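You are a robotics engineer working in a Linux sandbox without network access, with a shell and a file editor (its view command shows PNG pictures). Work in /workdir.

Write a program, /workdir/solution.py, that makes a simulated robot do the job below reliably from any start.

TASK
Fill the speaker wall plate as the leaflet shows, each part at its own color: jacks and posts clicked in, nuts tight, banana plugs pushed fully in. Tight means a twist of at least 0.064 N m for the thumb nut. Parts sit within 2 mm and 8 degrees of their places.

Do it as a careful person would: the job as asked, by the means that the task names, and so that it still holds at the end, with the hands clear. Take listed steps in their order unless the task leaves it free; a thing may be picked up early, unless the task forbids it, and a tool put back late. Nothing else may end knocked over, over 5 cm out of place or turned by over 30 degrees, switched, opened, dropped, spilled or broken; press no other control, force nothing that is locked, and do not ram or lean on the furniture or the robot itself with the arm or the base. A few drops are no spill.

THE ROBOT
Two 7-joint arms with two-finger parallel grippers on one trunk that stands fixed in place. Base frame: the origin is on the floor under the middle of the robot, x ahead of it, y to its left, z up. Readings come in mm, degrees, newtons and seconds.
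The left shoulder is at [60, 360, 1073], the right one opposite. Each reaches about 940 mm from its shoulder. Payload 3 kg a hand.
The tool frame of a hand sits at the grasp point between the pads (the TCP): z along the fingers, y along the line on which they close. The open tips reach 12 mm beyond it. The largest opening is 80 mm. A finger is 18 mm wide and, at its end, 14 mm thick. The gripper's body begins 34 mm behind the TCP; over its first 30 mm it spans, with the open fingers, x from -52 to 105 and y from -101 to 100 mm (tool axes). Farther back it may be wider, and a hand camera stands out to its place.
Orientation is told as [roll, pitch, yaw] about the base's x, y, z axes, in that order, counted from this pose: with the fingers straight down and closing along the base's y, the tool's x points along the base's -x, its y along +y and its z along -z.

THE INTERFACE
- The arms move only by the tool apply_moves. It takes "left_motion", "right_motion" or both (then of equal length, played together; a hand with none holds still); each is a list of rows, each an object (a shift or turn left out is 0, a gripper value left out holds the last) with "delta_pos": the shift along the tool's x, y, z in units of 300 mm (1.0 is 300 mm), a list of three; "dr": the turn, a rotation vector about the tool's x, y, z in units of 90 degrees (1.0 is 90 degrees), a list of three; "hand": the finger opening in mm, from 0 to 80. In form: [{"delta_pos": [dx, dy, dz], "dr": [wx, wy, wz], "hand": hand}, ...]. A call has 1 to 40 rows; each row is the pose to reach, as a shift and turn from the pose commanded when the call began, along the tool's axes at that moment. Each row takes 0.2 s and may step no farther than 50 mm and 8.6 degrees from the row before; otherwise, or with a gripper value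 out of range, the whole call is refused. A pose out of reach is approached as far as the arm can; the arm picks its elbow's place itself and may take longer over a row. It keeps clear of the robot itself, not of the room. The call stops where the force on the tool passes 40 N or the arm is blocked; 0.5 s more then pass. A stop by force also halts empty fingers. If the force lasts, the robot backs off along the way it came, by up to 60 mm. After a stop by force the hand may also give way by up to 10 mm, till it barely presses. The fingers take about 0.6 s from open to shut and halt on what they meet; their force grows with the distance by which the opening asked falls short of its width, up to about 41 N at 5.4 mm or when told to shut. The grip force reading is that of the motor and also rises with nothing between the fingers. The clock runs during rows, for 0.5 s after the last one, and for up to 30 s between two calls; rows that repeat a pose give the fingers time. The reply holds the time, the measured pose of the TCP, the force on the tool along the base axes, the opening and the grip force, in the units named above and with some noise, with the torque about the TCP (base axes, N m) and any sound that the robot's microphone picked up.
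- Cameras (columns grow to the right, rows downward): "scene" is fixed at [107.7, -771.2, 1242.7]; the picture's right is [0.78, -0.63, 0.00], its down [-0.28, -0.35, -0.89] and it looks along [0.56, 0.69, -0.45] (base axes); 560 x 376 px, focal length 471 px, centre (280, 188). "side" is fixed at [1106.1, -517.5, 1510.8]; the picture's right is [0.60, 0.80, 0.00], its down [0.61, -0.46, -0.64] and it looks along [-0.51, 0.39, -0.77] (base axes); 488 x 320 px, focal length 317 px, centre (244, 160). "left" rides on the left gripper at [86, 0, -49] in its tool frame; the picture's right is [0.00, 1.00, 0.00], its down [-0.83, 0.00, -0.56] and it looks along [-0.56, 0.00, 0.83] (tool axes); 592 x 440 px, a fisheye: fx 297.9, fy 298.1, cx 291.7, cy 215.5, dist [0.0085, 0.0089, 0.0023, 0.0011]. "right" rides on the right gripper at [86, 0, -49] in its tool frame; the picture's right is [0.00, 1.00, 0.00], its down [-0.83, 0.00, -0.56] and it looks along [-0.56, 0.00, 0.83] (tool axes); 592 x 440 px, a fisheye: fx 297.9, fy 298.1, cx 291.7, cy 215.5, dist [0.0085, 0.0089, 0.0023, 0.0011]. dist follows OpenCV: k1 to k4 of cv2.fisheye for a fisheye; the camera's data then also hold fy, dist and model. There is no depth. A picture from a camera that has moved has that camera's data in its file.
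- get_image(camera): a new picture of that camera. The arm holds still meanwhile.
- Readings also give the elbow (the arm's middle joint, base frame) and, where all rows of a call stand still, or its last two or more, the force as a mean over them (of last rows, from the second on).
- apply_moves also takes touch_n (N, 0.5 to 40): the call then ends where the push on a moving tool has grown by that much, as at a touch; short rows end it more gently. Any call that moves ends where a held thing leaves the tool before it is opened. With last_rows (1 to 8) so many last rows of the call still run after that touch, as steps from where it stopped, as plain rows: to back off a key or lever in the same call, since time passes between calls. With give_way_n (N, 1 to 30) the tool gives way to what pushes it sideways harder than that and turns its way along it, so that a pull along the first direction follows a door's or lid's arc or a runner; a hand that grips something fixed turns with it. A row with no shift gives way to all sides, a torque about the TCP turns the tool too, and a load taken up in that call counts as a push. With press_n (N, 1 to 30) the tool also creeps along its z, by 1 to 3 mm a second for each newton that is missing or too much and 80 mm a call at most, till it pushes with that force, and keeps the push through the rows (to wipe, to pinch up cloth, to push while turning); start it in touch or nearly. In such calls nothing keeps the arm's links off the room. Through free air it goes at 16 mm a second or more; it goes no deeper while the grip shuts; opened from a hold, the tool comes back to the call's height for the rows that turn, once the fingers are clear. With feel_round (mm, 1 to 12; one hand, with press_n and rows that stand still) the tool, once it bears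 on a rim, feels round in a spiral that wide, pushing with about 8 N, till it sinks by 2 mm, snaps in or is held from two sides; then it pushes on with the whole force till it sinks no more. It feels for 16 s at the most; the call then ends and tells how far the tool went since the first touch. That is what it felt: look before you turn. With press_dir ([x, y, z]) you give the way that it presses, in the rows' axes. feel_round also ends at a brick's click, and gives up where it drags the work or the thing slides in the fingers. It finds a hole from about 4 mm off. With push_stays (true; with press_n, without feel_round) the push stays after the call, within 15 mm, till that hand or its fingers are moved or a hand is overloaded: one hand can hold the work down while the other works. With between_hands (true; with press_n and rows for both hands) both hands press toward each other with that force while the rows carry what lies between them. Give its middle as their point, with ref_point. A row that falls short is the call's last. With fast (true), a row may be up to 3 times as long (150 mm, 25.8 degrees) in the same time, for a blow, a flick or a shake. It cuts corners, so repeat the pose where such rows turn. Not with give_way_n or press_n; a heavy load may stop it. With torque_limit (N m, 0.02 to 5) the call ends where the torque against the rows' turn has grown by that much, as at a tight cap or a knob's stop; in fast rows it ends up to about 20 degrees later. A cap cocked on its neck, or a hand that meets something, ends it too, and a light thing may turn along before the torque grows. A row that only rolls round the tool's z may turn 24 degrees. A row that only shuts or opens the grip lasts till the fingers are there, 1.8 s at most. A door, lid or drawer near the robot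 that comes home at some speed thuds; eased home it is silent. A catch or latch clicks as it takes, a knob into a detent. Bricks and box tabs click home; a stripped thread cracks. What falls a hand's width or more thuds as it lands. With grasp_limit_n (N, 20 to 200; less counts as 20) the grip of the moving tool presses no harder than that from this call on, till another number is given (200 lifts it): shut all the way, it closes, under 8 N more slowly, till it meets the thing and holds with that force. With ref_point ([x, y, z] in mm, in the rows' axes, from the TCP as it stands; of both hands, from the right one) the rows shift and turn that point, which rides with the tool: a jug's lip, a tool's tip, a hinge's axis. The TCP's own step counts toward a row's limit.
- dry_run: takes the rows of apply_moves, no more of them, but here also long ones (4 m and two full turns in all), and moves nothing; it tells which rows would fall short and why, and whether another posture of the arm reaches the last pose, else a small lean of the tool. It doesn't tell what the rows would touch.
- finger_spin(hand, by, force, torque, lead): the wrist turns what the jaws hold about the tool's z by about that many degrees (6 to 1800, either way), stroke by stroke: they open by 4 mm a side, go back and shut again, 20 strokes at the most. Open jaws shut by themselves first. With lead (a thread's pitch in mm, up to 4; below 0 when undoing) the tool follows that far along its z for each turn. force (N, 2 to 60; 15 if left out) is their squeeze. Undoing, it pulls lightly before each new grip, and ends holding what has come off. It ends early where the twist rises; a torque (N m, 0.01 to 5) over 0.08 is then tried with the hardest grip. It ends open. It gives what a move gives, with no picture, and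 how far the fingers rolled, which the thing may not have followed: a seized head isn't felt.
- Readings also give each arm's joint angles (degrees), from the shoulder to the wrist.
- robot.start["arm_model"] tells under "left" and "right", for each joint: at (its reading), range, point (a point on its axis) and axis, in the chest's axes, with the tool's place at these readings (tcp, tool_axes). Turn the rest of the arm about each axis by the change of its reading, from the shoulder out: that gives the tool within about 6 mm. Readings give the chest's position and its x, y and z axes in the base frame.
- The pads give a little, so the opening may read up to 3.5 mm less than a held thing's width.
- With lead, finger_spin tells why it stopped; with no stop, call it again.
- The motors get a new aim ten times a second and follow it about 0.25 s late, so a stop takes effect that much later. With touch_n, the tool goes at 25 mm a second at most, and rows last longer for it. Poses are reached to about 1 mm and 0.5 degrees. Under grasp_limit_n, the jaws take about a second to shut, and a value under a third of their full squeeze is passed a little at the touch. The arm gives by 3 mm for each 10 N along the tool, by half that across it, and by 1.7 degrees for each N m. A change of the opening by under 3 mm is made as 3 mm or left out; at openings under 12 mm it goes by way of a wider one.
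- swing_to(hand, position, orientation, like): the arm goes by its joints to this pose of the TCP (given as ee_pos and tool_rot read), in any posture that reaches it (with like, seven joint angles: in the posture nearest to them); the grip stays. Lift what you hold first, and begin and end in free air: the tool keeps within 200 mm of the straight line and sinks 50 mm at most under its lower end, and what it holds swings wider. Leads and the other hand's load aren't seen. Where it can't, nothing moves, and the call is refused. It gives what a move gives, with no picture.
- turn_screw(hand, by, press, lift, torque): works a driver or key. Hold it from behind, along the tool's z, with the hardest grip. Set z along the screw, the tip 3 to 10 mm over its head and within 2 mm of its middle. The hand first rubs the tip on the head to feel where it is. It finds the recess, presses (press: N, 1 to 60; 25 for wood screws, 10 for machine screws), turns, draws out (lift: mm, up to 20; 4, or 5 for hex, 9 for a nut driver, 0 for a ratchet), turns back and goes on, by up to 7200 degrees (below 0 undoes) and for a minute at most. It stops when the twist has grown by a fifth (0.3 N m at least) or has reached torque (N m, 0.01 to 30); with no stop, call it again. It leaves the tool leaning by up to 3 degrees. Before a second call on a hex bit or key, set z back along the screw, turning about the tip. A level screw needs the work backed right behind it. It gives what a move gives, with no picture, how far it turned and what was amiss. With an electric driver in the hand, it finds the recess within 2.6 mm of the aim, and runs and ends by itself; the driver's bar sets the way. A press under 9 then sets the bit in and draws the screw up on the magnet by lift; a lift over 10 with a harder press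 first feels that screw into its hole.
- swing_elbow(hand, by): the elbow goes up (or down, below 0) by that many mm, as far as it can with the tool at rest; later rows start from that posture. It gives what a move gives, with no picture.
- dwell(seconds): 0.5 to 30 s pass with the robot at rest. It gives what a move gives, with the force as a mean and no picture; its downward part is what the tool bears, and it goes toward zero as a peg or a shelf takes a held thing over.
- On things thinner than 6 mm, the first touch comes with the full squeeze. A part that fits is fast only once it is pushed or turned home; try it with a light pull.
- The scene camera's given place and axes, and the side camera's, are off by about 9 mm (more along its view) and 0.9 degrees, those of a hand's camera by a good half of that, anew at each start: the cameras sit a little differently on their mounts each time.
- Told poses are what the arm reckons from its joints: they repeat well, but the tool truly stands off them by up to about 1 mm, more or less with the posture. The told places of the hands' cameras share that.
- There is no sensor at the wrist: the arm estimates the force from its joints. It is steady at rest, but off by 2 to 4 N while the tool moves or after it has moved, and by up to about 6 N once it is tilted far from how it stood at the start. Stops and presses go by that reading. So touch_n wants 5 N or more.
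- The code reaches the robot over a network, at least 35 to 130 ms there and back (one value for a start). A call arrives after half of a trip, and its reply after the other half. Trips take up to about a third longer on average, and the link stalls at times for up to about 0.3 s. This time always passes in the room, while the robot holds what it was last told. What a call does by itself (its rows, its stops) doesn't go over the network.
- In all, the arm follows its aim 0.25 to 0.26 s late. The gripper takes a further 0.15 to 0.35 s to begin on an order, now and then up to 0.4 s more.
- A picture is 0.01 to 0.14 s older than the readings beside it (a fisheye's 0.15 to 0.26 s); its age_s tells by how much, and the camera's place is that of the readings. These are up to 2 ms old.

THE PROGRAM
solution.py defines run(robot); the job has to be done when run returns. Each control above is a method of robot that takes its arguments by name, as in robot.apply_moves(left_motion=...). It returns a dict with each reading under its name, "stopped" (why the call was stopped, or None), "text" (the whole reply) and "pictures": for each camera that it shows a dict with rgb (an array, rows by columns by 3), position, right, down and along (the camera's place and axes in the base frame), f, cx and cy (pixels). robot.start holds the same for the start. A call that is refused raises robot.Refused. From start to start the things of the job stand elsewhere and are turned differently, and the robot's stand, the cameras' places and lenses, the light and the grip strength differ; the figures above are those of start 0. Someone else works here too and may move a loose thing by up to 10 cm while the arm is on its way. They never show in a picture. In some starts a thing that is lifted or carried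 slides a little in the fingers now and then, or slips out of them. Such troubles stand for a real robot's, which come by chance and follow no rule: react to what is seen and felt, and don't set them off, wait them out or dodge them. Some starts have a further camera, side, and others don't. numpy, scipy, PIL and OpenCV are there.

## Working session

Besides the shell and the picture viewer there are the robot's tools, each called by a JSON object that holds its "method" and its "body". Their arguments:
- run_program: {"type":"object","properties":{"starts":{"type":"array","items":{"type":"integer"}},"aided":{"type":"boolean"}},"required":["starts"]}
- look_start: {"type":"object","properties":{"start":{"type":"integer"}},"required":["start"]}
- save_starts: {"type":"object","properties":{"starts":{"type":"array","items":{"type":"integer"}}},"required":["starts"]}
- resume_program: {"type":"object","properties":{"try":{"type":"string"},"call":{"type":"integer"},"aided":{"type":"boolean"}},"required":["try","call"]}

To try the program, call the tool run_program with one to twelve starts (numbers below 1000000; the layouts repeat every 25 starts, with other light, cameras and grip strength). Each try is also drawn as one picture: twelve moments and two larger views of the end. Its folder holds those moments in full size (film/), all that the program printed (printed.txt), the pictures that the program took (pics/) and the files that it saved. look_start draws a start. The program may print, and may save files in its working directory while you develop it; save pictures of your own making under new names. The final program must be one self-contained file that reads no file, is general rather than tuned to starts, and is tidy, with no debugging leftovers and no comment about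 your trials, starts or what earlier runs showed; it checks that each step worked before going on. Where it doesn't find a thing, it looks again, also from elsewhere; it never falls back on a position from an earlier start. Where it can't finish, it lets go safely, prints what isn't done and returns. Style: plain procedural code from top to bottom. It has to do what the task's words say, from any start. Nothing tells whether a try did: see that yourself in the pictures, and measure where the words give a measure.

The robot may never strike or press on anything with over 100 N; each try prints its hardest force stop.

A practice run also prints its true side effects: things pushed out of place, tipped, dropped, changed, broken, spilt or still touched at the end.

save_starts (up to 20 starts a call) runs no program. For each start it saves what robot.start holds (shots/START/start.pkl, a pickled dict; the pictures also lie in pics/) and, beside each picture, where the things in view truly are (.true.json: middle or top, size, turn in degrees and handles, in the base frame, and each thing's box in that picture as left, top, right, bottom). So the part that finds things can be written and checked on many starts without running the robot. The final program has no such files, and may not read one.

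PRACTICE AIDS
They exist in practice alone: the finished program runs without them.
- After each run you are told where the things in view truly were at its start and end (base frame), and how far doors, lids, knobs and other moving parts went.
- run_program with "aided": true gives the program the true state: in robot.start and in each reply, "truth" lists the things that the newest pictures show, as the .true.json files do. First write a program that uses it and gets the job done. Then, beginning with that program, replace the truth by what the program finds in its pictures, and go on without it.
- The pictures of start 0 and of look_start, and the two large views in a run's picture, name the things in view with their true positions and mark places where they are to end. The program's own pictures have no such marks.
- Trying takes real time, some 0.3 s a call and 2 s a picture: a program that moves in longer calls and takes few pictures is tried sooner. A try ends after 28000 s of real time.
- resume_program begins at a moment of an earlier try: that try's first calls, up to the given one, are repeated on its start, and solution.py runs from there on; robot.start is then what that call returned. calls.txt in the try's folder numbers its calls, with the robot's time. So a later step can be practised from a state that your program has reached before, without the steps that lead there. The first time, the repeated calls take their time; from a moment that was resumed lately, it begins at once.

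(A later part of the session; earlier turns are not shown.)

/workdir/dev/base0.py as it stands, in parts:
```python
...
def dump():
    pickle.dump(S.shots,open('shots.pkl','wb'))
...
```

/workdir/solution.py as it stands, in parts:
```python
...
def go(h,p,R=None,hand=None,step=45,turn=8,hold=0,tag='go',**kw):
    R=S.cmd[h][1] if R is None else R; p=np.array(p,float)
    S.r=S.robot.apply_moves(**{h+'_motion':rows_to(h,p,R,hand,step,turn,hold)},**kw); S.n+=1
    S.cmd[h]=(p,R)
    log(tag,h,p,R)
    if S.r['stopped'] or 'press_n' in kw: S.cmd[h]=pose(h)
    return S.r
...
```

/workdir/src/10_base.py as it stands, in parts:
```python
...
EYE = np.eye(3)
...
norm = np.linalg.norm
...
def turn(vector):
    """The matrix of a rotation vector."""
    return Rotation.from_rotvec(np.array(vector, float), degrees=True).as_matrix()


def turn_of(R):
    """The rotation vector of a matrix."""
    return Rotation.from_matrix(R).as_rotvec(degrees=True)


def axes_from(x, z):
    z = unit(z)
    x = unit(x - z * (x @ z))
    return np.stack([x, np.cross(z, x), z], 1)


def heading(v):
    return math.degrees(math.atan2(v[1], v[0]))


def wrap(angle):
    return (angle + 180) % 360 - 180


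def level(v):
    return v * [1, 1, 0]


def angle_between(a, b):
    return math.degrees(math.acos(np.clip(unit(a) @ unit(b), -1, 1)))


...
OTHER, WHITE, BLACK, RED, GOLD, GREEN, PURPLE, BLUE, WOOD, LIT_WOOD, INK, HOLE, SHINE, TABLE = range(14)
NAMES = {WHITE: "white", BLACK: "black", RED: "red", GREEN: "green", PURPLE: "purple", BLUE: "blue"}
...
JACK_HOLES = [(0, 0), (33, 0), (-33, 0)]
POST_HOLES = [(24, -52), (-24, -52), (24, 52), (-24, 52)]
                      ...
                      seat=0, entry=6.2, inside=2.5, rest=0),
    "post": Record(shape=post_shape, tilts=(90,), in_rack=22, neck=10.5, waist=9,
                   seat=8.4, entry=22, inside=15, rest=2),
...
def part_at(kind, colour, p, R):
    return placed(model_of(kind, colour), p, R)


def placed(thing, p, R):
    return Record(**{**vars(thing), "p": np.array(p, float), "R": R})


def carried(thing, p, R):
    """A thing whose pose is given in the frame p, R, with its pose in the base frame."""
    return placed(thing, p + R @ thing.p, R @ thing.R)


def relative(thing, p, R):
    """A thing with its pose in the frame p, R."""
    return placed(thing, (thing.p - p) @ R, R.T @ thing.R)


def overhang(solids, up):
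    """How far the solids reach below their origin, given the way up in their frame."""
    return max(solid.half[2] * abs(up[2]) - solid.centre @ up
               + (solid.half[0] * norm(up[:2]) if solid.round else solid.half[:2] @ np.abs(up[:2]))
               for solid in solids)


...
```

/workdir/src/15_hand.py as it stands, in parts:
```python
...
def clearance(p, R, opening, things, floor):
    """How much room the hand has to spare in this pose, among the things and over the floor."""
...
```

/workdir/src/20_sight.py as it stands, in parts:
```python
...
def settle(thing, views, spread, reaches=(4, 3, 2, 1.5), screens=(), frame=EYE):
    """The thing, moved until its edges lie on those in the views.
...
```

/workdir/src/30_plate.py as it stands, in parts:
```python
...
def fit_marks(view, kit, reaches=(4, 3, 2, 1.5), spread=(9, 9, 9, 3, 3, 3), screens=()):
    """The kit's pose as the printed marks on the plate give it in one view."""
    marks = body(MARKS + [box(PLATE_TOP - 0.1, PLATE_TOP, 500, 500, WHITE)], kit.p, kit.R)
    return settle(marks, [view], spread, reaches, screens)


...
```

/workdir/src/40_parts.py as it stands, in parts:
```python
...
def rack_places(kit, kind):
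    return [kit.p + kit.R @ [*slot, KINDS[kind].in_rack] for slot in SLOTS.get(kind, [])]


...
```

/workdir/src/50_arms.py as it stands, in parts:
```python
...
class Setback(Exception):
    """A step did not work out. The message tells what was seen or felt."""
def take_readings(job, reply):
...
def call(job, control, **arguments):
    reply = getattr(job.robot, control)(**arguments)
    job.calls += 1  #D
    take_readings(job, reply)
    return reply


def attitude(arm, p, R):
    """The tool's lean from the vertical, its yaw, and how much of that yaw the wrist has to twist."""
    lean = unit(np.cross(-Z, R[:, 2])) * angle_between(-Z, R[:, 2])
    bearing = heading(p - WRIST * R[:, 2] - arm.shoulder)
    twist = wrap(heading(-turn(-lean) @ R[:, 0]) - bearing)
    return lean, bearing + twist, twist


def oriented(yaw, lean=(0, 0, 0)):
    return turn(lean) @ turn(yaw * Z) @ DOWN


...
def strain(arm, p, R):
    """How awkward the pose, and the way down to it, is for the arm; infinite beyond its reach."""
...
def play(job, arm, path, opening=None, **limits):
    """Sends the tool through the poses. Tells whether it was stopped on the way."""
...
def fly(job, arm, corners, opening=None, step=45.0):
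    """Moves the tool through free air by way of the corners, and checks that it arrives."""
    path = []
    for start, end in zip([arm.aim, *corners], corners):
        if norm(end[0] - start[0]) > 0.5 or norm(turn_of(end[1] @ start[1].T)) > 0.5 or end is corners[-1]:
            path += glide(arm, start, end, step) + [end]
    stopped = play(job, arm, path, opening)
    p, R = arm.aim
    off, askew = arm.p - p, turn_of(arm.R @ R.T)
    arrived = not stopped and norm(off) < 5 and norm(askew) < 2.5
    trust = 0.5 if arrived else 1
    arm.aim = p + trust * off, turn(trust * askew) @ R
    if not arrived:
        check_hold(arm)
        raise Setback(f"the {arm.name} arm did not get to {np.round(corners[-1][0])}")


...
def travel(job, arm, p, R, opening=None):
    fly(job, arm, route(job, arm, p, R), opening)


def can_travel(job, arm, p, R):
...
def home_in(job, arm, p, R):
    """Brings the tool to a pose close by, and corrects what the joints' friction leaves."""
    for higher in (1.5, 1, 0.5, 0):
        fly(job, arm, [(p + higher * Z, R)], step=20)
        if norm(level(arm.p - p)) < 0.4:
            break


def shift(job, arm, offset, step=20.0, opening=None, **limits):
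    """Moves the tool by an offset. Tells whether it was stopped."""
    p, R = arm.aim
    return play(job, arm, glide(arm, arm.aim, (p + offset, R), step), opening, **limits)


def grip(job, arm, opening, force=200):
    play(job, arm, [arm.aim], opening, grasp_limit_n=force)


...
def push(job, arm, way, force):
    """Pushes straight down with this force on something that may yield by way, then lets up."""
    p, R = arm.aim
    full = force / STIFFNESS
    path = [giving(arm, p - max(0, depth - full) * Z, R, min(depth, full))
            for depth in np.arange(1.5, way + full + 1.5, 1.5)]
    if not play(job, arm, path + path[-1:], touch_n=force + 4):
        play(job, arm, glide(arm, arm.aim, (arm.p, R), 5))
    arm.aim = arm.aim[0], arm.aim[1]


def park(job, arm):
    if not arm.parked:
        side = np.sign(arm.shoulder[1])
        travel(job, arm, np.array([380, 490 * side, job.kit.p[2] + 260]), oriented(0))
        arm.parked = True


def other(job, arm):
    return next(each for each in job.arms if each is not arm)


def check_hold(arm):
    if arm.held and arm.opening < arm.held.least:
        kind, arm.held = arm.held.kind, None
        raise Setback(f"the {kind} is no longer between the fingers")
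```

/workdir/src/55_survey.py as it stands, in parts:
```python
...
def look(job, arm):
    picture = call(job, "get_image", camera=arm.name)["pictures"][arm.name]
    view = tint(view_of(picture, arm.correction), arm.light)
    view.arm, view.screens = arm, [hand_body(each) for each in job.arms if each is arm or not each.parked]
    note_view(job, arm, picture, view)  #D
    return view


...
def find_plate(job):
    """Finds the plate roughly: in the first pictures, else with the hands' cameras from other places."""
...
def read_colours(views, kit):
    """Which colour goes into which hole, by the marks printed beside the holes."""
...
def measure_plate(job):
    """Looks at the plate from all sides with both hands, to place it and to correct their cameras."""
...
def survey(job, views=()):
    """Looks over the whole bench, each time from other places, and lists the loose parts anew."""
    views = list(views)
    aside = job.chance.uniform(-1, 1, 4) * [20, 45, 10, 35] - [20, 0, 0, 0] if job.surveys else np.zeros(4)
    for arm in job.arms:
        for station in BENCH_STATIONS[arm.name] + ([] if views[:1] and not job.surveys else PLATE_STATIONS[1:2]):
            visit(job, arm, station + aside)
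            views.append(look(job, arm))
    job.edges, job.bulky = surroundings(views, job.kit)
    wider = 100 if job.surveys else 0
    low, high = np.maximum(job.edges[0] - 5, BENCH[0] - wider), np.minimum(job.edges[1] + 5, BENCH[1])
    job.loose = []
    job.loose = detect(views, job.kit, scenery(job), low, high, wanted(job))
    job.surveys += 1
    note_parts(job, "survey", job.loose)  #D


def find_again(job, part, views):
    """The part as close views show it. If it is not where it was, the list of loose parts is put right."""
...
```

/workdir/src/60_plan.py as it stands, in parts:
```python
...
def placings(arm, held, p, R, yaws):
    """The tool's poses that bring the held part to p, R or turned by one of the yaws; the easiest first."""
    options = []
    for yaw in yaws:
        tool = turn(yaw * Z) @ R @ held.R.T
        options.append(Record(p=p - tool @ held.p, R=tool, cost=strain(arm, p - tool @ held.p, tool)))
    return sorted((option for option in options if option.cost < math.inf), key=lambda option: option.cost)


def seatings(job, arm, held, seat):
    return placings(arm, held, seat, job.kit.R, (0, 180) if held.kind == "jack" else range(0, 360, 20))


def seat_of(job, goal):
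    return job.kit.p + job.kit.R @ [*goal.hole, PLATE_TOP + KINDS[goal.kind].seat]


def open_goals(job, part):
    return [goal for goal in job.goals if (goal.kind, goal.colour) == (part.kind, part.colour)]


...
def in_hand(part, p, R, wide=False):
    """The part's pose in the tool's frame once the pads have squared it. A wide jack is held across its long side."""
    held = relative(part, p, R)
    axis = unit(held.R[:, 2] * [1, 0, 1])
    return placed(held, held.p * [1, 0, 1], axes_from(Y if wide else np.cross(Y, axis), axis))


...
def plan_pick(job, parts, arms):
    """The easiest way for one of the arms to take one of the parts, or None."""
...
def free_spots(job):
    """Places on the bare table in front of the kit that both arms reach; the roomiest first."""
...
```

```bash
cd /workdir; cat > src/70_handle.py <<'E'


# ------------------------------------------------------------------ taking parts up and laying them down

def lift(job, arm, height, opening=None):
    fly(job, arm, [(arm.aim[0] + height * Z, arm.aim[1])], opening, step=15)


def reach_for(job, arm, p, step=4.0):
    """Moves the open fingers around a part. They stop at a touch, and then go back."""
    start = arm.aim
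    if shift(job, arm, p - start[0], step, touch_n=8) and norm(arm.p - p) > 1.5:
        short = norm(arm.p - p)
        fly(job, arm, [start])
        raise Setback(f"the {arm.name} hand met something {short:.0f} mm before its aim")


def close_on(job, arm, part, style, width):
    """Shuts the fingers, first gently, and checks that they hold something of this width."""
    opened = arm.opening
    grip(job, arm, 0, 20)
    found = arm.opening
    if found < 5 or (style != "anyhow" and abs(found - width) > 3.3):
        grip(job, arm, opened)
        raise Setback(f"the fingers closed to {found:.0f} mm on a {part.kind} of {width:.0f} mm")
    if style == "anyhow":
        arm.held = relative(part, arm.p, arm.R)
    else:
        grip(job, arm, 0)
        arm.held = in_hand(part, arm.p, arm.R, part.kind == "jack" and found > (18.8 if style == "top" else 15.4))
    arm.held.style, arm.held.resting = style, EYE if style == "top" else part.R


def let_go(job, arm):
    grip(job, arm, arm.opening + 8)
    arm.held = None


def take(job, parts):
    """Picks up whichever of the parts is easiest to get at, after a close look at it."""
    option = plan_pick(job, parts, job.arms)
    note_option(job, option)  #D
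    if not option:
        job.stale = True
        raise Setback(f"there is no way to take hold of the {parts[0].kind}")
    arm, views = option.arm, []
    park(job, other(job, arm))
    for height in (135, 65):
        travel(job, arm, option.p + height * Z, option.R, option.opening)
        views.append(look(job, arm))
    part = find_again(job, option.part, views)
    option = plan_pick(job, [part], [arm])
    note_option(job, option)  #D
    if not option:
        raise Setback(f"the {arm.name} hand finds no hold on the {part.kind}")
    travel(job, arm, option.p + 30 * Z, option.R, option.opening)
    reach_for(job, arm, option.p)
    close_on(job, arm, part, option.style, option.width)
    arm.held.then = option.then
    job.loose = [each for each in job.loose if each is not part]
    lift(job, arm, 45)
    check_hold(job, arm)


def sight_held(job, holder, view):
    """Corrects the held part's pose in the fingers by a view of it."""
    check_hold(job, holder)
    sideways = 0.4 if view.arm is holder else 0.8
    seen = settle(carried(holder.held, holder.p, holder.R), [view], (1, sideways, 0.6, 0.2, 2, 0.2),
                  (6, 4, 3, 2, 1.5), frame=holder.R)
    note_held(job, holder, view, seen)  #D
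    holder.held = relative(seen, holder.p, holder.R)


def hand_over(job, giver):
    """Shows the held part's top to the other hand, which takes it from there."""
    taker, kind = other(job, giver), KINDS[giver.held.kind]
    slant = angle_between(-Z, giver.held.R[:, 2])
    side, rise = np.sign(taker.shoulder[1]) * Y, math.radians(90 - slant / 2)
    up = side * math.cos(rise) + Z * math.sin(rise)
    place = np.array([np.clip(job.kit.p[0] - 150, 400, 520), 0, job.kit.p[2] + 125 + 0.7 * (slant - 90)])
    park(job, taker)
    travel(job, giver, place, axes_from(-up, up * [1, 1, -1]))
    part = carried(giver.held, giver.p, giver.R)
    width = 2 * max(solid.half[1] for solid in part.solids if solid.centre[2] + solid.half[2] > kind.neck)
    travel(job, taker, part.p + (kind.neck + TIP + 55) * up, axes_from(-X, -up), width + 14)
    sight_held(job, giver, look(job, taker))
    part = carried(giver.held, giver.p, giver.R)
    up = part.R[:, 2]
    p, R = part.p + (kind.neck + TIP + 0.7) * up, axes_from(-X, -up)
    fly(job, taker, [(p + 20 * up, R)])
    try:
        reach_for(job, taker, p, 3)
        close_on(job, taker, part, "top", width)
    except Setback:
        fly(job, taker, [(p + 55 * up, R)])
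        raise
    taker.held.then = "fit"
    let_go(job, giver)
    fly(job, giver, [(giver.aim[0] - 55 * giver.aim[1][:, 2], giver.aim[1])], step=20)
    park(job, giver)
    check_hold(job, taker)


def resting_places(job, held):
    """Where and how the held part can be left: its origin, its axes and the yaws to choose from."""
    if held.style == "top" and 0 not in KINDS[held.kind].tilts:
        return [(p, EYE, range(0, 360, 20)) for p in rack_places(job.kit, held.kind)
                if all(norm(part.p - p) > 25 for part in job.loose)]
    part = placed(held, np.zeros(3), held.resting)
    origin = overhang(part.solids, part.R[2]) * Z
    yaws = np.arange(-60, 61, 20) - heading(part.R[:, 2]) if abs(part.R[2, 2]) < 0.9 else range(0, 360, 20)
    return [(spot + origin, part.R, yaws) for spot in free_spots(job)[:60]]


def set_down(job, arm):
    """Leaves the held part where there is room to take it up in a better way."""
    held, things = arm.held, [job.kit, *job.bulky, *job.fitted, *job.loose]
    options = (option for p, R, yaws in resting_places(job, held) for option in placings(arm, held, p, R, yaws)[:3]
               if clearance(option.p + 2 * Z, option.R, arm.opening + 8, things, job.kit.p[2]) > 0
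               and can_travel(job, arm, option.p, option.R))
    option = next(options, None)
    if not option:
        raise Setback(f"there is no room to set the {held.kind} down")
    park(job, other(job, arm))
    travel(job, arm, option.p + 25 * Z, option.R)
    check_hold(job, arm)
    if held.style == "top" and 0 not in KINDS[held.kind].tilts:
        if lower_into(job, arm, option.p + option.R @ held.p, option.R @ held.R, 19, 10) > 10:
            raise Setback(f"the {held.kind} does not go into its rack")
    else:
        shift(job, arm, -32 * Z, 2.5, touch_n=6)
    part = carried(held, arm.p, arm.R)
    part.share = part.match = 1
    let_go(job, arm)
    job.loose.append(part)
    lift(job, arm, 45)
E
cat > src/80_fit.py <<'E'


# ------------------------------------------------------------------ putting parts in

LEAST_TWIST = 0.09  # N m; the task's figure with a margin for the reading's noise


def sight_kit(job, arm, view):
    """The kit's pose as this arm reckons it in its present posture."""
    screens = job.fitted + ([carried(arm.held, arm.p, arm.R)] if arm.held else [])
    marks = fit_marks(view, job.kit, (5, 3, 2, 1.5), (1.5, 1.5, 0.4, 0.05, 0.05, 0.15), screens)
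    note(job, "marks %.2f" % marks.match, marks.p - job.kit.p, turn_of(marks.R @ job.kit.R.T))  #D
    if marks.match < 0.3:
        job.lost_plate = True
        raise Setback("the plate's marks are not where they were")
    return marks


def lower_into(job, arm, seat, R, entry, inside):
    """Lowers the held part to the pose seat, R, feeling for the opening if need be. Gives how high it stays."""
    def descend():
        shift(job, arm, -(height() + 6) * Z, 1.5, touch_n=6)
        check_hold(job, arm)

    def height():
        return (arm.p + arm.R @ arm.held.p - seat)[2]

    tool = R @ arm.held.R.T
    home_in(job, arm, seat - tool @ arm.held.p + (entry + 2.5) * Z, tool)
    descend()
    note(job, "lowered %.1f" % height(), level(arm.p + arm.R @ arm.held.p - seat))  #D
    if height() > inside:
        play(job, arm, [arm.aim] * 3, press_n=6, feel_round=3, press_dir=(-Z @ arm.aim[1]).tolist())
        descend()
        note(job, "felt %.1f" % height(), level(arm.p + arm.R @ arm.held.p - seat))  #D
    return height()


def roomy(job, arm, options, opening):
    """The first of the tool's poses that leaves room around the hand and that the arm can get to."""
    things = [job.kit, *job.bulky, *job.fitted, *job.loose]
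    return next((option for option in sorted(options, key=lambda option: option.cost)
                 if clearance(option.p, option.R, opening, things, job.kit.p[2]) > 0
                 and can_travel(job, arm, option.p, option.R)), None)


def put_in(job, arm):
    """Puts the held part into one of its holes, pushes it home if the hold allows, and lets go."""
    name, kind = arm.held.kind, KINDS[arm.held.kind]
    options = [Record(goal=goal, p=option.p + kind.rest * Z, R=option.R, yaw=option.yaw,
                      cost=option.cost + job.doubt * job.chance.random())
               for goal in open_goals(job, arm.held) for option in seatings(job, arm, arm.held, seat_of(job.kit, goal))]
    option = roomy(job, arm, options, arm.opening + 4)
    if not option:
        arm.held.then = "move"
        raise Setback(f"the {name} cannot be put in as it is held")
    goal = job.working = option.goal
    park(job, other(job, arm))
    travel(job, arm, option.p + (kind.entry + 18) * Z, option.R)
    view = look(job, arm)
    sight_held(job, arm, view)
    kit = sight_kit(job, arm, view)
    R = turn((option.yaw + heading(kit.R[:, 0])) * Z)
    height = lower_into(job, arm, seat_of(kit, goal), R, kind.entry, kind.inside)
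    if height > kind.inside:
        raise Setback(f"the {name} stays {height:.0f} mm above its place")
    if name == "post":
        click(job, arm, name, kind.rest + 1, 22)
    if name == "plug":
        push(job, arm, 0, 12)
    check_posts(job)
    let_go(job, arm)
    goal.part = part_at(goal.kind, goal.colour, seat_of(job.kit, goal), job.kit.R)
    job.fitted.append(goal.part)
    lift(job, arm, 28)


def click(job, arm, name, way, force):
    """Pushes down, harder if need be, till a snap is heard."""
    for more in (0, 5):
        heard = len(job.sounds)
        push(job, arm, way, force + more)
        if job.sounds[heard:][-1:] == ["snap"]:
            return
    raise Setback(f"the {name} did not click")


def check_posts(job):
    if job.sounds[-1:] == ["pop"]:
        raise Setback("a post was heard to come loose")


# ------------------------------------------------------------------ making parts fast

def hover_over(job, goal, height, opening):
    """Takes a hand upright over a hole. Gives the arm, and the tool point at this height over the seat."""
    p = seat_of(job.kit, goal) + height * Z
    for arm in sorted(job.arms, key=lambda arm: arm.parked + strain(arm, p, oriented(heading(p - arm.shoulder))) / 3):
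        poses = [oriented(heading(job.kit.R[:, 0]) + yaw) for yaw in range(0, 360, 15)]
        options = [Record(p=p, R=R, cost=strain(arm, p, R) + 0.02 * norm(turn_of(R @ arm.R.T))) for R in poses]
        option = roomy(job, arm, [option for option in options if option.cost < math.inf], opening)
        if option:
            park(job, other(job, arm))
            travel(job, arm, p + 25 * Z, option.R, opening)
            return arm, seat_of(sight_kit(job, arm, look(job, arm)), goal) + height * Z
    raise Setback(f"neither hand gets to the {goal.kind}")


def feel_top(job, goal):
    """Touches the part's top with shut finger tips. Gives the arm, its aim at the seated top, and the excess."""
    kind = KINDS[goal.kind]
    arm, p = hover_over(job, goal, overhang(goal.part.solids, -Z) + TIP + kind.rest + 1.5, 0)
    p = p - (kind.rest + 1.5) * Z
    home_in(job, arm, p + (kind.rest + 10) * Z, arm.aim[1])
    shift(job, arm, -(kind.rest + 15) * Z, 1.5, touch_n=5)
    excess = arm.p[2] - p[2]
    note(job, "top of", goal.kind, "%.1f" % excess)  #D
    if not -2.5 < excess < kind.rest + 2.5:
        job.fitted = [part for part in job.fitted if part is not goal.part]
        goal.part, job.stale = None, True
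        raise Setback(f"the top of the {goal.kind} is {excess:.0f} mm from where it belongs")
    return arm, p, excess


def roll(job, arm, angle, step):
    """Turns the tool about its own axis, the way that tightens."""
    p, R = arm.aim
    count = math.ceil(abs(angle) / step)
    play(job, arm, [(p, R @ turn(angle * min(1, (i + 1) / count) * Z)) for i in range(count + 1)])


def rub_down(job, arm, p, height):
    """Spins the nut on with shut finger tips that rest lightly on it. Gives the height that they end at.

    Rubbing it bears far less on the post than a grip that is a little off its axis would.
    """
    R = oriented(heading(p - arm.shoulder) + 100)
    fly(job, arm, [(arm.aim[0] + 6 * Z, arm.aim[1])], 0)
    roll(job, arm, attitude(arm, *arm.aim)[2] - 100, 23)
    home_in(job, arm, p + (height + 2.5) * Z, R)
    play(job, arm, [(arm.aim[0] - 4.3 * Z, arm.aim[1])] * 2)
    roll(job, arm, 200, 20)
    note(job, "rubbed %.1f" % (arm.p[2] - p[2]), level(arm.p - p))  #D
    check_posts(job)
    return arm.p[2] - p[2]


def twist_nut(job, arm, p):
    """Gives the nut a short turn between the finger tips. Gives the twist with which it resisted."""
    def torque():
        call(job, "dwell", seconds=1.0)
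        return arm.torque[2]

    home_in(job, arm, p, oriented(heading(p - arm.shoulder) + 8))
    grip(job, arm, 0, 20)
    roll(job, arm, 16, 3)
    turning = torque()
    grip(job, arm, 25)
    twist = turning - torque()
    note(job, "twist %.2f" % twist, level(arm.p - p))  #D
    check_posts(job)
    return twist


def tighten(job, goal):
    """Runs the nut down its thread, and twists it till it has twice resisted hard enough."""
    arm, p, excess = feel_top(job, goal)
    heights = [excess]
    for _ in range(5):
        while len(heights) < 3 or heights[-3] - heights[-1] > 0.35:
            heights.append(rub_down(job, arm, p, heights[-1]))
            if heights[-2] < max(0.45, heights[0] - 2.6) and heights[-2] < 1.2:
                break
        fly(job, arm, [(arm.aim[0] + 6 * Z, arm.aim[1])], 25)
        roll(job, arm, attitude(arm, *arm.aim)[2] - 8, 23)
        twists = []
        while len(twists) < 3 + 2 * sum(twist > LEAST_TWIST for twist in twists):
            twists.append(twist_nut(job, arm, p + (heights[-1] - 4.8) * Z))
            if min([0, *twists][-2:]) > LEAST_TWIST:
                lift(job, arm, 25)
                return
        lift(job, arm, 6)
        heights = heights[-1:]
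    raise Setback("the nut does not come tight")


def fasten(job, goal):
    """Finishes what a part needs once it is in its hole."""
    if goal.kind == "nut":
        tighten(job, goal)
    elif goal.kind in ("jack", "bushing"):
        arm, p, excess = feel_top(job, goal)
        if goal.kind == "jack" and excess > 2:
            click(job, arm, goal.kind, excess, 24)
            note(job, "clicked at %.1f" % (arm.p[2] - p[2]))  #D
        lift(job, arm, 20)
    job.goals = [each for each in job.goals if each is not goal]


def click_again(job):
    """Takes the post that came loose by its collar, raises it a little and pushes it home anew."""
    post = Record(kind="post", hole=job.working.hole)
    stack = [part for part in job.fitted if norm(level(part.p - seat_of(job.kit, post))) < 5]
    job.fitted = [part for part in job.fitted if all(part is not each for each in stack)]
    try:
        arm, p = hover_over(job, post, TIP + 2.8, 26)
    finally:
        job.fitted += stack
    reach_for(job, arm, p)
    grip(job, arm, 0, 20)
    grip(job, arm, 0)
    try:
        lift(job, arm, 6)
        shift(job, arm, -10 * Z, 1.5, touch_n=6)
        click(job, arm, "post", 3, 22)
    finally:
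        grip(job, arm, 26)
    lift(job, arm, 40)
E
cat > src/90_run.py <<'E'


# ------------------------------------------------------------------ the job

PATIENCE = 14  # how many setbacks in a row one part may take


def new_job(robot):
    arms = [Record(name=name, held=None, parked=False, correction=np.zeros(6), light=np.array([1.0, 1, 1, 0, 0, 0]),
                   shoulder=np.add(robot.start["chest position"], robot.start["arm_model"][name]["point"][0]))
            for name in ("left", "right")]
    job = Record(robot=robot, arms=arms, sounds=[], kit=None, table=None, lost_plate=True, stale=True, surveys=0,
                 edges=None, bulky=[], loose=[], fitted=[], goals=None, working=None, doubt=0,
                 chance=np.random.default_rng(0))
    job.calls, job.reply = 0, robot.start  #D
    take_readings(job, robot.start)
    for arm in arms:
        arm.aim = arm.p, arm.R
    return job


def get_bearings(job):
    """Finds the plate, reads off what goes where, and looks for the parts."""
    find_plate(job)
    views = measure_plate(job)
    job.lost_plate = False
    if job.goals is None:
        jacks, poles = read_colours(views, job.kit)
        places = {"jack": zip(jacks, JACK_HOLES), "bushing": zip([WHITE] * 4, POST_HOLES)}
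        job.goals = [Record(kind=kind, colour=colour, hole=hole, part=None)
                     for kind in KINDS for colour, hole in places.get(kind, zip(poles, POST_HOLES))]
        note(job, "colours", jacks, poles)  #D
    survey(job, views)


def next_step(job):
    """Does the one thing that is due now."""
    holder = next((arm for arm in job.arms if arm.held), None)
    popped = job.sounds[-1:] == ["pop"]
    if holder:
        check_hold(job, holder)
        then = "move" if popped or job.lost_plate else holder.held.then
        return {"fit": put_in, "hand over": hand_over, "move": set_down}[then](job, holder)
    if job.lost_plate:
        return get_bearings(job)
    if popped:
        return click_again(job)
    for goal in job.goals:
        if goal.part:
            return fasten(job, goal)
    parts = [part for part in job.loose if part.kind == job.goals[0].kind and open_goals(job, part)]
    if parts and not job.stale:
        return take(job, parts)
    survey(job)
    if not any(part.kind == job.goals[0].kind and open_goals(job, part) for part in job.loose):
        raise Setback(f"no {NAMES[job.goals[0].colour]} {job.goals[0].kind} is to be seen")


def clear_hands(job):
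    for arm in job.arms:
        for step in ([set_down] if arm.held else []) + [park]:
            try:
                step(job, arm)
            except (Setback, job.robot.Refused) as setback:
                print(setback)


def run(robot):
    job = new_job(robot)
    job = restored(job)  #D
    setbacks = 0
    while job.goals != [] and setbacks < PATIENCE:
        left = len(job.goals or ())
        note_step(job)  #D
        try:
            next_step(job)
        except (Setback, robot.Refused) as setback:
            print(setback)
            note(job, "SETBACK", setback)  #D
            setbacks += 1
            for arm in job.arms:
                if arm.held and setbacks % 3 == 0:
                    arm.held.then = "move"
        if len(job.goals or ()) < left:
            setbacks = 0
        job.doubt = 4 * setbacks
    if job.kit:
        clear_hands(job)
    if job.goals is None:
        print("Not done: the plate could not be measured.")
    for goal in job.goals or ():
        print(f"Not done: the {NAMES[goal.colour]} {goal.kind} at {goal.hole}.")
    note_end(job)  #D
E
cat > dev/debug.py <<'E'


import time as _time, pickle as _pickle, base64 as _b64, traceback as _tb
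np.set_printoptions(precision=2, suppress=True, linewidth=220)
_LOG = []
_T0 = _time.time()
_VIEWS = []
STATE = None
STOP = None


def note(job, *words):
    if not _LOG:
        _LOG.append(open("log.txt", "w"))
    print(job.calls, "t%.0f/%.0f" % (job.reply.get("clock", 0), _time.time() - _T0), *words, file=_LOG[0], flush=True)


def note_move(job, arm, piece, opening, limits):
    r = job.reply
    extra = [l[:170] for l in r["text"].split("\n") if not l.startswith(("clock", "left_", "right_", "chest", "left joints", "right joints"))]
    note(job, "  mv", arm.name[0], len(piece), np.round(arm.p, 1), "e", np.round(arm.p - piece[-1][0], 1), "%.1f" % norm(turn_of(arm.R @ piece[-1][1].T)),
         "F", r[arm.name + "_contact_force"], "o", arm.opening, {k: v for k, v in limits.items() if k != "press_dir"} or "", extra or "")


def _flat(thing):
    return {k: v for k, v in vars(thing).items() if k not in ("skin", "solids", "rivals")}


def note_view(job, arm, picture, view):
    truth = _LAST.get("truth")
    job.truth = truth
    _pickle.dump(dict(picture=picture, arm=arm.name, correction=arm.correction, light=arm.light, truth=truth, kit=(job.kit.p, job.kit.R) if job.kit else None,
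                      arms=[dict(name=a.name, p=a.p, R=a.R, opening=a.opening, parked=a.parked, held=_flat(a.held) if a.held else None) for a in job.arms],
                      fitted=[_flat(p) for p in job.fitted], loose=[_flat(p) for p in job.loose], bulky=job.bulky,
                      joints=job.reply[arm.name + "_joint angles"]), open("v%04d.pkl" % job.calls, "wb"))


_LAST = {}
_CENTRE = {"post": 0.5, "nut": 8.6, "bushing": 0.95, "plug": 6.5, "jack": 0}


def _vs_truth(job, part):
    c = part.p + part.R[:, 2] * _CENTRE[part.kind]
    near = [t for t in (getattr(job, "truth", None) or []) if part.kind in t["name"] and norm(c - t["centre"]) < 30]
    if not near:
        return ""
    t = min(near, key=lambda t: norm(c - t["centre"]))
    return "| true off %s tilt %s yaw %s" % (np.round(np.array(t["centre"]) - c, 1), t["tilt"], wrap(t["yaw"] + 180))


def note_parts(job, tag, parts):
    for p in parts:
        note(job, tag, NAMES[p.colour], p.kind, np.round((p.p - job.kit.p) @ job.kit.R, 1), "tilt %.0f head %.0f" % (angle_between(Z, p.R[:, 2]), heading(p.R[:, 2] if abs(p.R[2, 2]) < .9 else p.R[:, 0])),
             "share %.2f match %.2f" % (p.share, p.match), _vs_truth(job, p) if tag != "survey" else "")


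def note_option(job, o):
    if o:
        note(job, "option", o.arm.name, NAMES[o.part.colour], o.part.kind, o.style, o.then, np.round(o.p), "lean %.0f twist %.0f open %.0f/%.0f cost %.1f room %.0f" % (
            angle_between(-Z, o.R[:, 2]), attitude(o.arm, o.p, o.R)[2], o.opening, o.width, o.cost, o.room))


def note_held(job, holder, view, seen):
    new = relative(seen, holder.p, holder.R)
    note(job, "held", seen.kind, "match %.2f" % seen.match, "shift", new.p - holder.held.p, "turn", turn_of(new.R @ holder.held.R.T), "tilt %.0f" % angle_between(Z, seen.R[:, 2]), _vs_truth(job, seen))


def note_step(job):
    robot, job.robot = job.robot, None
    reply, job.reply = job.reply, {k: v for k, v in job.reply.items() if k != "pictures"}
    for p in job.loose + job.fitted + [a.held for a in job.arms if a.held]:
        vars(p).pop("rivals", None)
    _pickle.dump(job, open("s%04d.pkl" % job.calls, "wb"))
    job.robot = robot
    note(job, "STEP goals", len(job.goals or ()), "held", [a.held and (a.held.kind, a.held.then) for a in job.arms])
    if STOP and eval(STOP):
        raise SystemExit("stopped for debugging")


def note_end(job):
    note(job, "END", job.goals and len(job.goals))


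class _Spy:
    def __init__(self, robot):
        self._robot = robot

    def __getattr__(self, name):
        thing = getattr(self._robot, name)
        if name != "get_image":
            return thing

        def spy(**arguments):
            reply = thing(**arguments)
            truth = reply.get("truth")
            _LAST["truth"] = truth.get("things", truth) if isinstance(truth, dict) else truth
            return reply
        return spy


def restored(job):
    robot = job.robot
    if STATE:
        job = _pickle.loads(__import__("zlib").decompress(_b64.b64decode(STATE)))
    job.robot = _Spy(robot)
    return job


_run = run


def run(robot):
    try:
        if STATE:
            globals()["new_job"] = lambda robot: Record(robot=robot)
        _run(robot)
    except SystemExit as e:
        print(e)
    except Exception:
        print(_tb.format_exc()[-1500:])
E
cat > build.py <<'E'
"""build.py [final | dev [state.pkl] [stop-expression]]"""
import sys,glob,re,zlib,base64
mode=sys.argv[1] if len(sys.argv)>1 else 'dev'
text=''.join(open(f).read() for f in sorted(glob.glob('/workdir/src/*.py')))
if mode=='final':
    text=''.join(l for l in text.splitlines(True) if not l.rstrip().endswith('#D'))
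else:
    text+=open('/workdir/dev/debug.py').read()
    for a in sys.argv[2:]:
        if a.endswith('.pkl'): text+='\nSTATE=%r\n'%base64.b64encode(zlib.compress(open(a,'rb').read())).decode()
        elif a.endswith('.py'): text+='\n'+open(a).read()
        else: text+='\nSTOP=%r\n'%a
compile(text,'solution.py','exec')
open('/workdir/solution.py','w').write(text)
print(mode,len(text.splitlines()),'lines')
E
python3 - <<'E'
import re
def sub(f,a,b,n=1):
    s=open(f).read(); assert a in s,(f,a); open(f,'w').write(s.replace(a,b) if n==0 else s.replace(a,b,n))
A='/workdir/src/50_arms.py'
sub(A,"    arm.aim = arm.aim[0], arm.aim[1]\n","")
sub(A,"        check_hold(arm)\n","        check_hold(job, arm)\n")
sub(A,'''def check_hold(arm):
    if arm.held and arm.opening < arm.held.least:
        kind, arm.held = arm.held.kind, None
''','''def check_hold(job, arm):
    if arm.held and arm.opening < 3:
        kind, arm.held, job.stale = arm.held.kind, None, True
''')
P='/workdir/src/60_plan.py'
sub(P,"options.append(Record(p=p - tool @ held.p, R=tool, cost=strain(arm, p - tool @ held.p, tool)))","options.append(Record(p=p - tool @ held.p, R=tool, yaw=yaw, cost=strain(arm, p - tool @ held.p, tool)))")
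sub(P,'''def seat_of(job, goal):
    return job.kit.p + job.kit.R @ [*goal.hole''','''def seat_of(kit, goal):
    return kit.p + kit.R @ [*goal.hole''')
sub(P,"seat_of(job, goal)","seat_of(job.kit, goal)")
sub('/workdir/src/55_survey.py',"    job.surveys += 1\n","    job.surveys, job.stale = job.surveys + 1, False\n")
sub('/workdir/src/10_base.py',"neck=10.5, waist=9","neck=11.3, waist=9")
E
python3 build.py dev 'job.goals and len(job.goals)<19' ; python3 -m pyflakes solution.py 2>&1 | head
```

```text
dev 1853 lines
python3.13: No module named pyflakes
```

```bash
cd /workdir; python3 build.py dev 'job.doubt>=12 or (job.goals and len(job.goals)<16)'
```

```text
dev 1853 lines
```

{"method": "run_program", "body": {"starts": [22,8], "aided": true}}

```text
start 22: the program did not end by itself; ended at 16329 s after 15534 calls; force stops 0; side effects: spkjack blue is still touched; picture: runs/033_start22/film.png
truly, at the start (base frame, mm): insulating bushing middle [567.0, -68.0, 747.0], turned -163.0 degrees; banana plug middle [710.0, -463.0, 767.0], turned -90.0 degrees; insulating bushing middle [564.0, 4.0, 747.0], turned 175.0 degrees; banana plug middle [710.0, -371.0, 767.0], turned -90.0 degrees; insulating bushing middle [508.0, 40.0, 747.0], turned 159.0 degrees; banana plug middle [710.0, -509.0, 767.0], turned -90.0 degrees; insulating bushing middle [816.0, 40.0, 747.0], turned -178.0 degrees; banana plug middle [710.0, -417.0, 767.0], turned -90.0 degrees; binding post middle [675.0, 37.0, 762.0], turned -90.0 degrees; thumb nut middle [512.0, -320.0, 748.0], turned 2.0 degrees; binding post middle [675.0, 129.0, 762.0], turned -90.0 degrees; thumb nut middle [594.0, -532.0, 748.0], turned -78.0 degrees; binding post middle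 [715.0, -21.0, 749.0], turned -123.0 degrees; thumb nut middle [516.0, -240.0, 748.0], turned -178.0 degrees; binding post middle [675.0, 83.0, 762.0], turned -90.0 degrees; thumb nut middle [558.0, -376.0, 748.0], turned 110.0 degrees
truly, at the end (base frame, mm): insulating bushing middle [567.0, -68.0, 747.0], turned -163.0 degrees; banana plug middle [710.0, -463.0, 767.0], turned -90.0 degrees; insulating bushing middle [564.0, 4.0, 747.0], turned 175.0 degrees; banana plug middle [710.0, -371.0, 767.0], turned -90.0 degrees; insulating bushing middle [508.0, 40.0, 747.0], turned 159.0 degrees; banana plug middle [710.0, -509.0, 767.0], turned -90.0 degrees; insulating bushing middle [816.0, 40.0, 747.0], turned -178.0 degrees; banana plug middle [710.0, -417.0, 767.0], turned -90.0 degrees; binding post middle [675.0, 37.0, 762.0], turned -90.0 degrees; thumb nut middle [512.0, -320.0, 748.0], turned 2.0 degrees; binding post middle [675.0, 129.0, 762.0], turned -90.0 degrees; thumb nut middle [594.0, -532.0, 748.0], turned -78.0 degrees; binding post middle [715.0, -21.0, 749.0], turned -123.0 degrees; thumb nut middle [516.0, -240.0, 748.0], turned -178.0 degrees; binding post middle [675.0, 83.0, 762.0], turned -90.0 degrees; thumb nut middle [558.0, -376.0, 748.0], turned 110.0 degrees

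start 8: the program ran to its end; ended at 361 s after 210 calls; force stops 0; side effects: none; picture: runs/033_start8/film.png
truly, at the start (base frame, mm): insulating bushing middle [619.0, 43.0, 747.0], turned -65.0 degrees; banana plug middle [510.0, -363.0, 767.0], turned -90.0 degrees; insulating bushing middle [683.0, 187.0, 747.0], turned -53.0 degrees; banana plug middle [510.0, -271.0, 767.0], turned -90.0 degrees; insulating bushing middle [327.0, -96.0, 747.0], turned -29.0 degrees; banana plug middle [510.0, -409.0, 767.0], turned -90.0 degrees; insulating bushing middle [288.0, -39.0, 747.0], turned -102.0 degrees; banana plug middle [510.0, -317.0, 767.0], turned -90.0 degrees; binding post middle [500.0, 129.0, 749.0], turned -106.0 degrees; thumb nut middle [317.0, -312.0, 748.0], turned 98.0 degrees; binding post middle [443.0, 260.0, 749.0], turned 10.0 degrees; thumb nut middle [442.0, -442.0, 748.0], turned -67.0 degrees; binding post middle [411.0, 49.0, 749.0], turned -161.0 degrees; thumb nut middle [324.0, -148.0, 748.0], turned -85.0 degrees; binding post middle [501.0, 225.0, 749.0], turned -94.0 degrees; thumb nut middle [451.0, -371.0, 748.0], turned -78.0 degrees
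truly, at the end (base frame, mm): insulating bushing middle [510.0, -39.0, 786.0], turned -104.0 degrees; banana plug middle [510.0, -363.0, 767.0], turned -90.0 degrees; insulating bushing middle [683.0, 187.0, 747.0], turned -53.0 degrees; banana plug middle [510.0, -271.0, 767.0], turned -90.0 degrees; insulating bushing middle [327.0, -96.0, 747.0], turned -29.0 degrees; banana plug middle [510.0, -409.0, 767.0], turned -90.0 degrees; insulating bushing middle [288.0, -39.0, 747.0], turned -102.0 degrees; banana plug middle [510.0, -317.0, 767.0], turned -90.0 degrees; binding post middle [500.0, 129.0, 749.0], turned -106.0 degrees; thumb nut middle [317.0, -312.0, 748.0], turned 98.0 degrees; binding post middle [443.0, 260.0, 749.0], turned 10.0 degrees; thumb nut middle [442.0, -442.0, 748.0], turned -67.0 degrees; binding post middle [411.0, 49.0, 749.0], turned -161.0 degrees; thumb nut middle [324.0, -148.0, 748.0], turned -85.0 degrees; binding post middle [501.0, 225.0, 749.0], turned -94.0 degrees; thumb nut middle [451.0, -371.0, 748.0], turned -78.0 degrees
stopped for debugging
```

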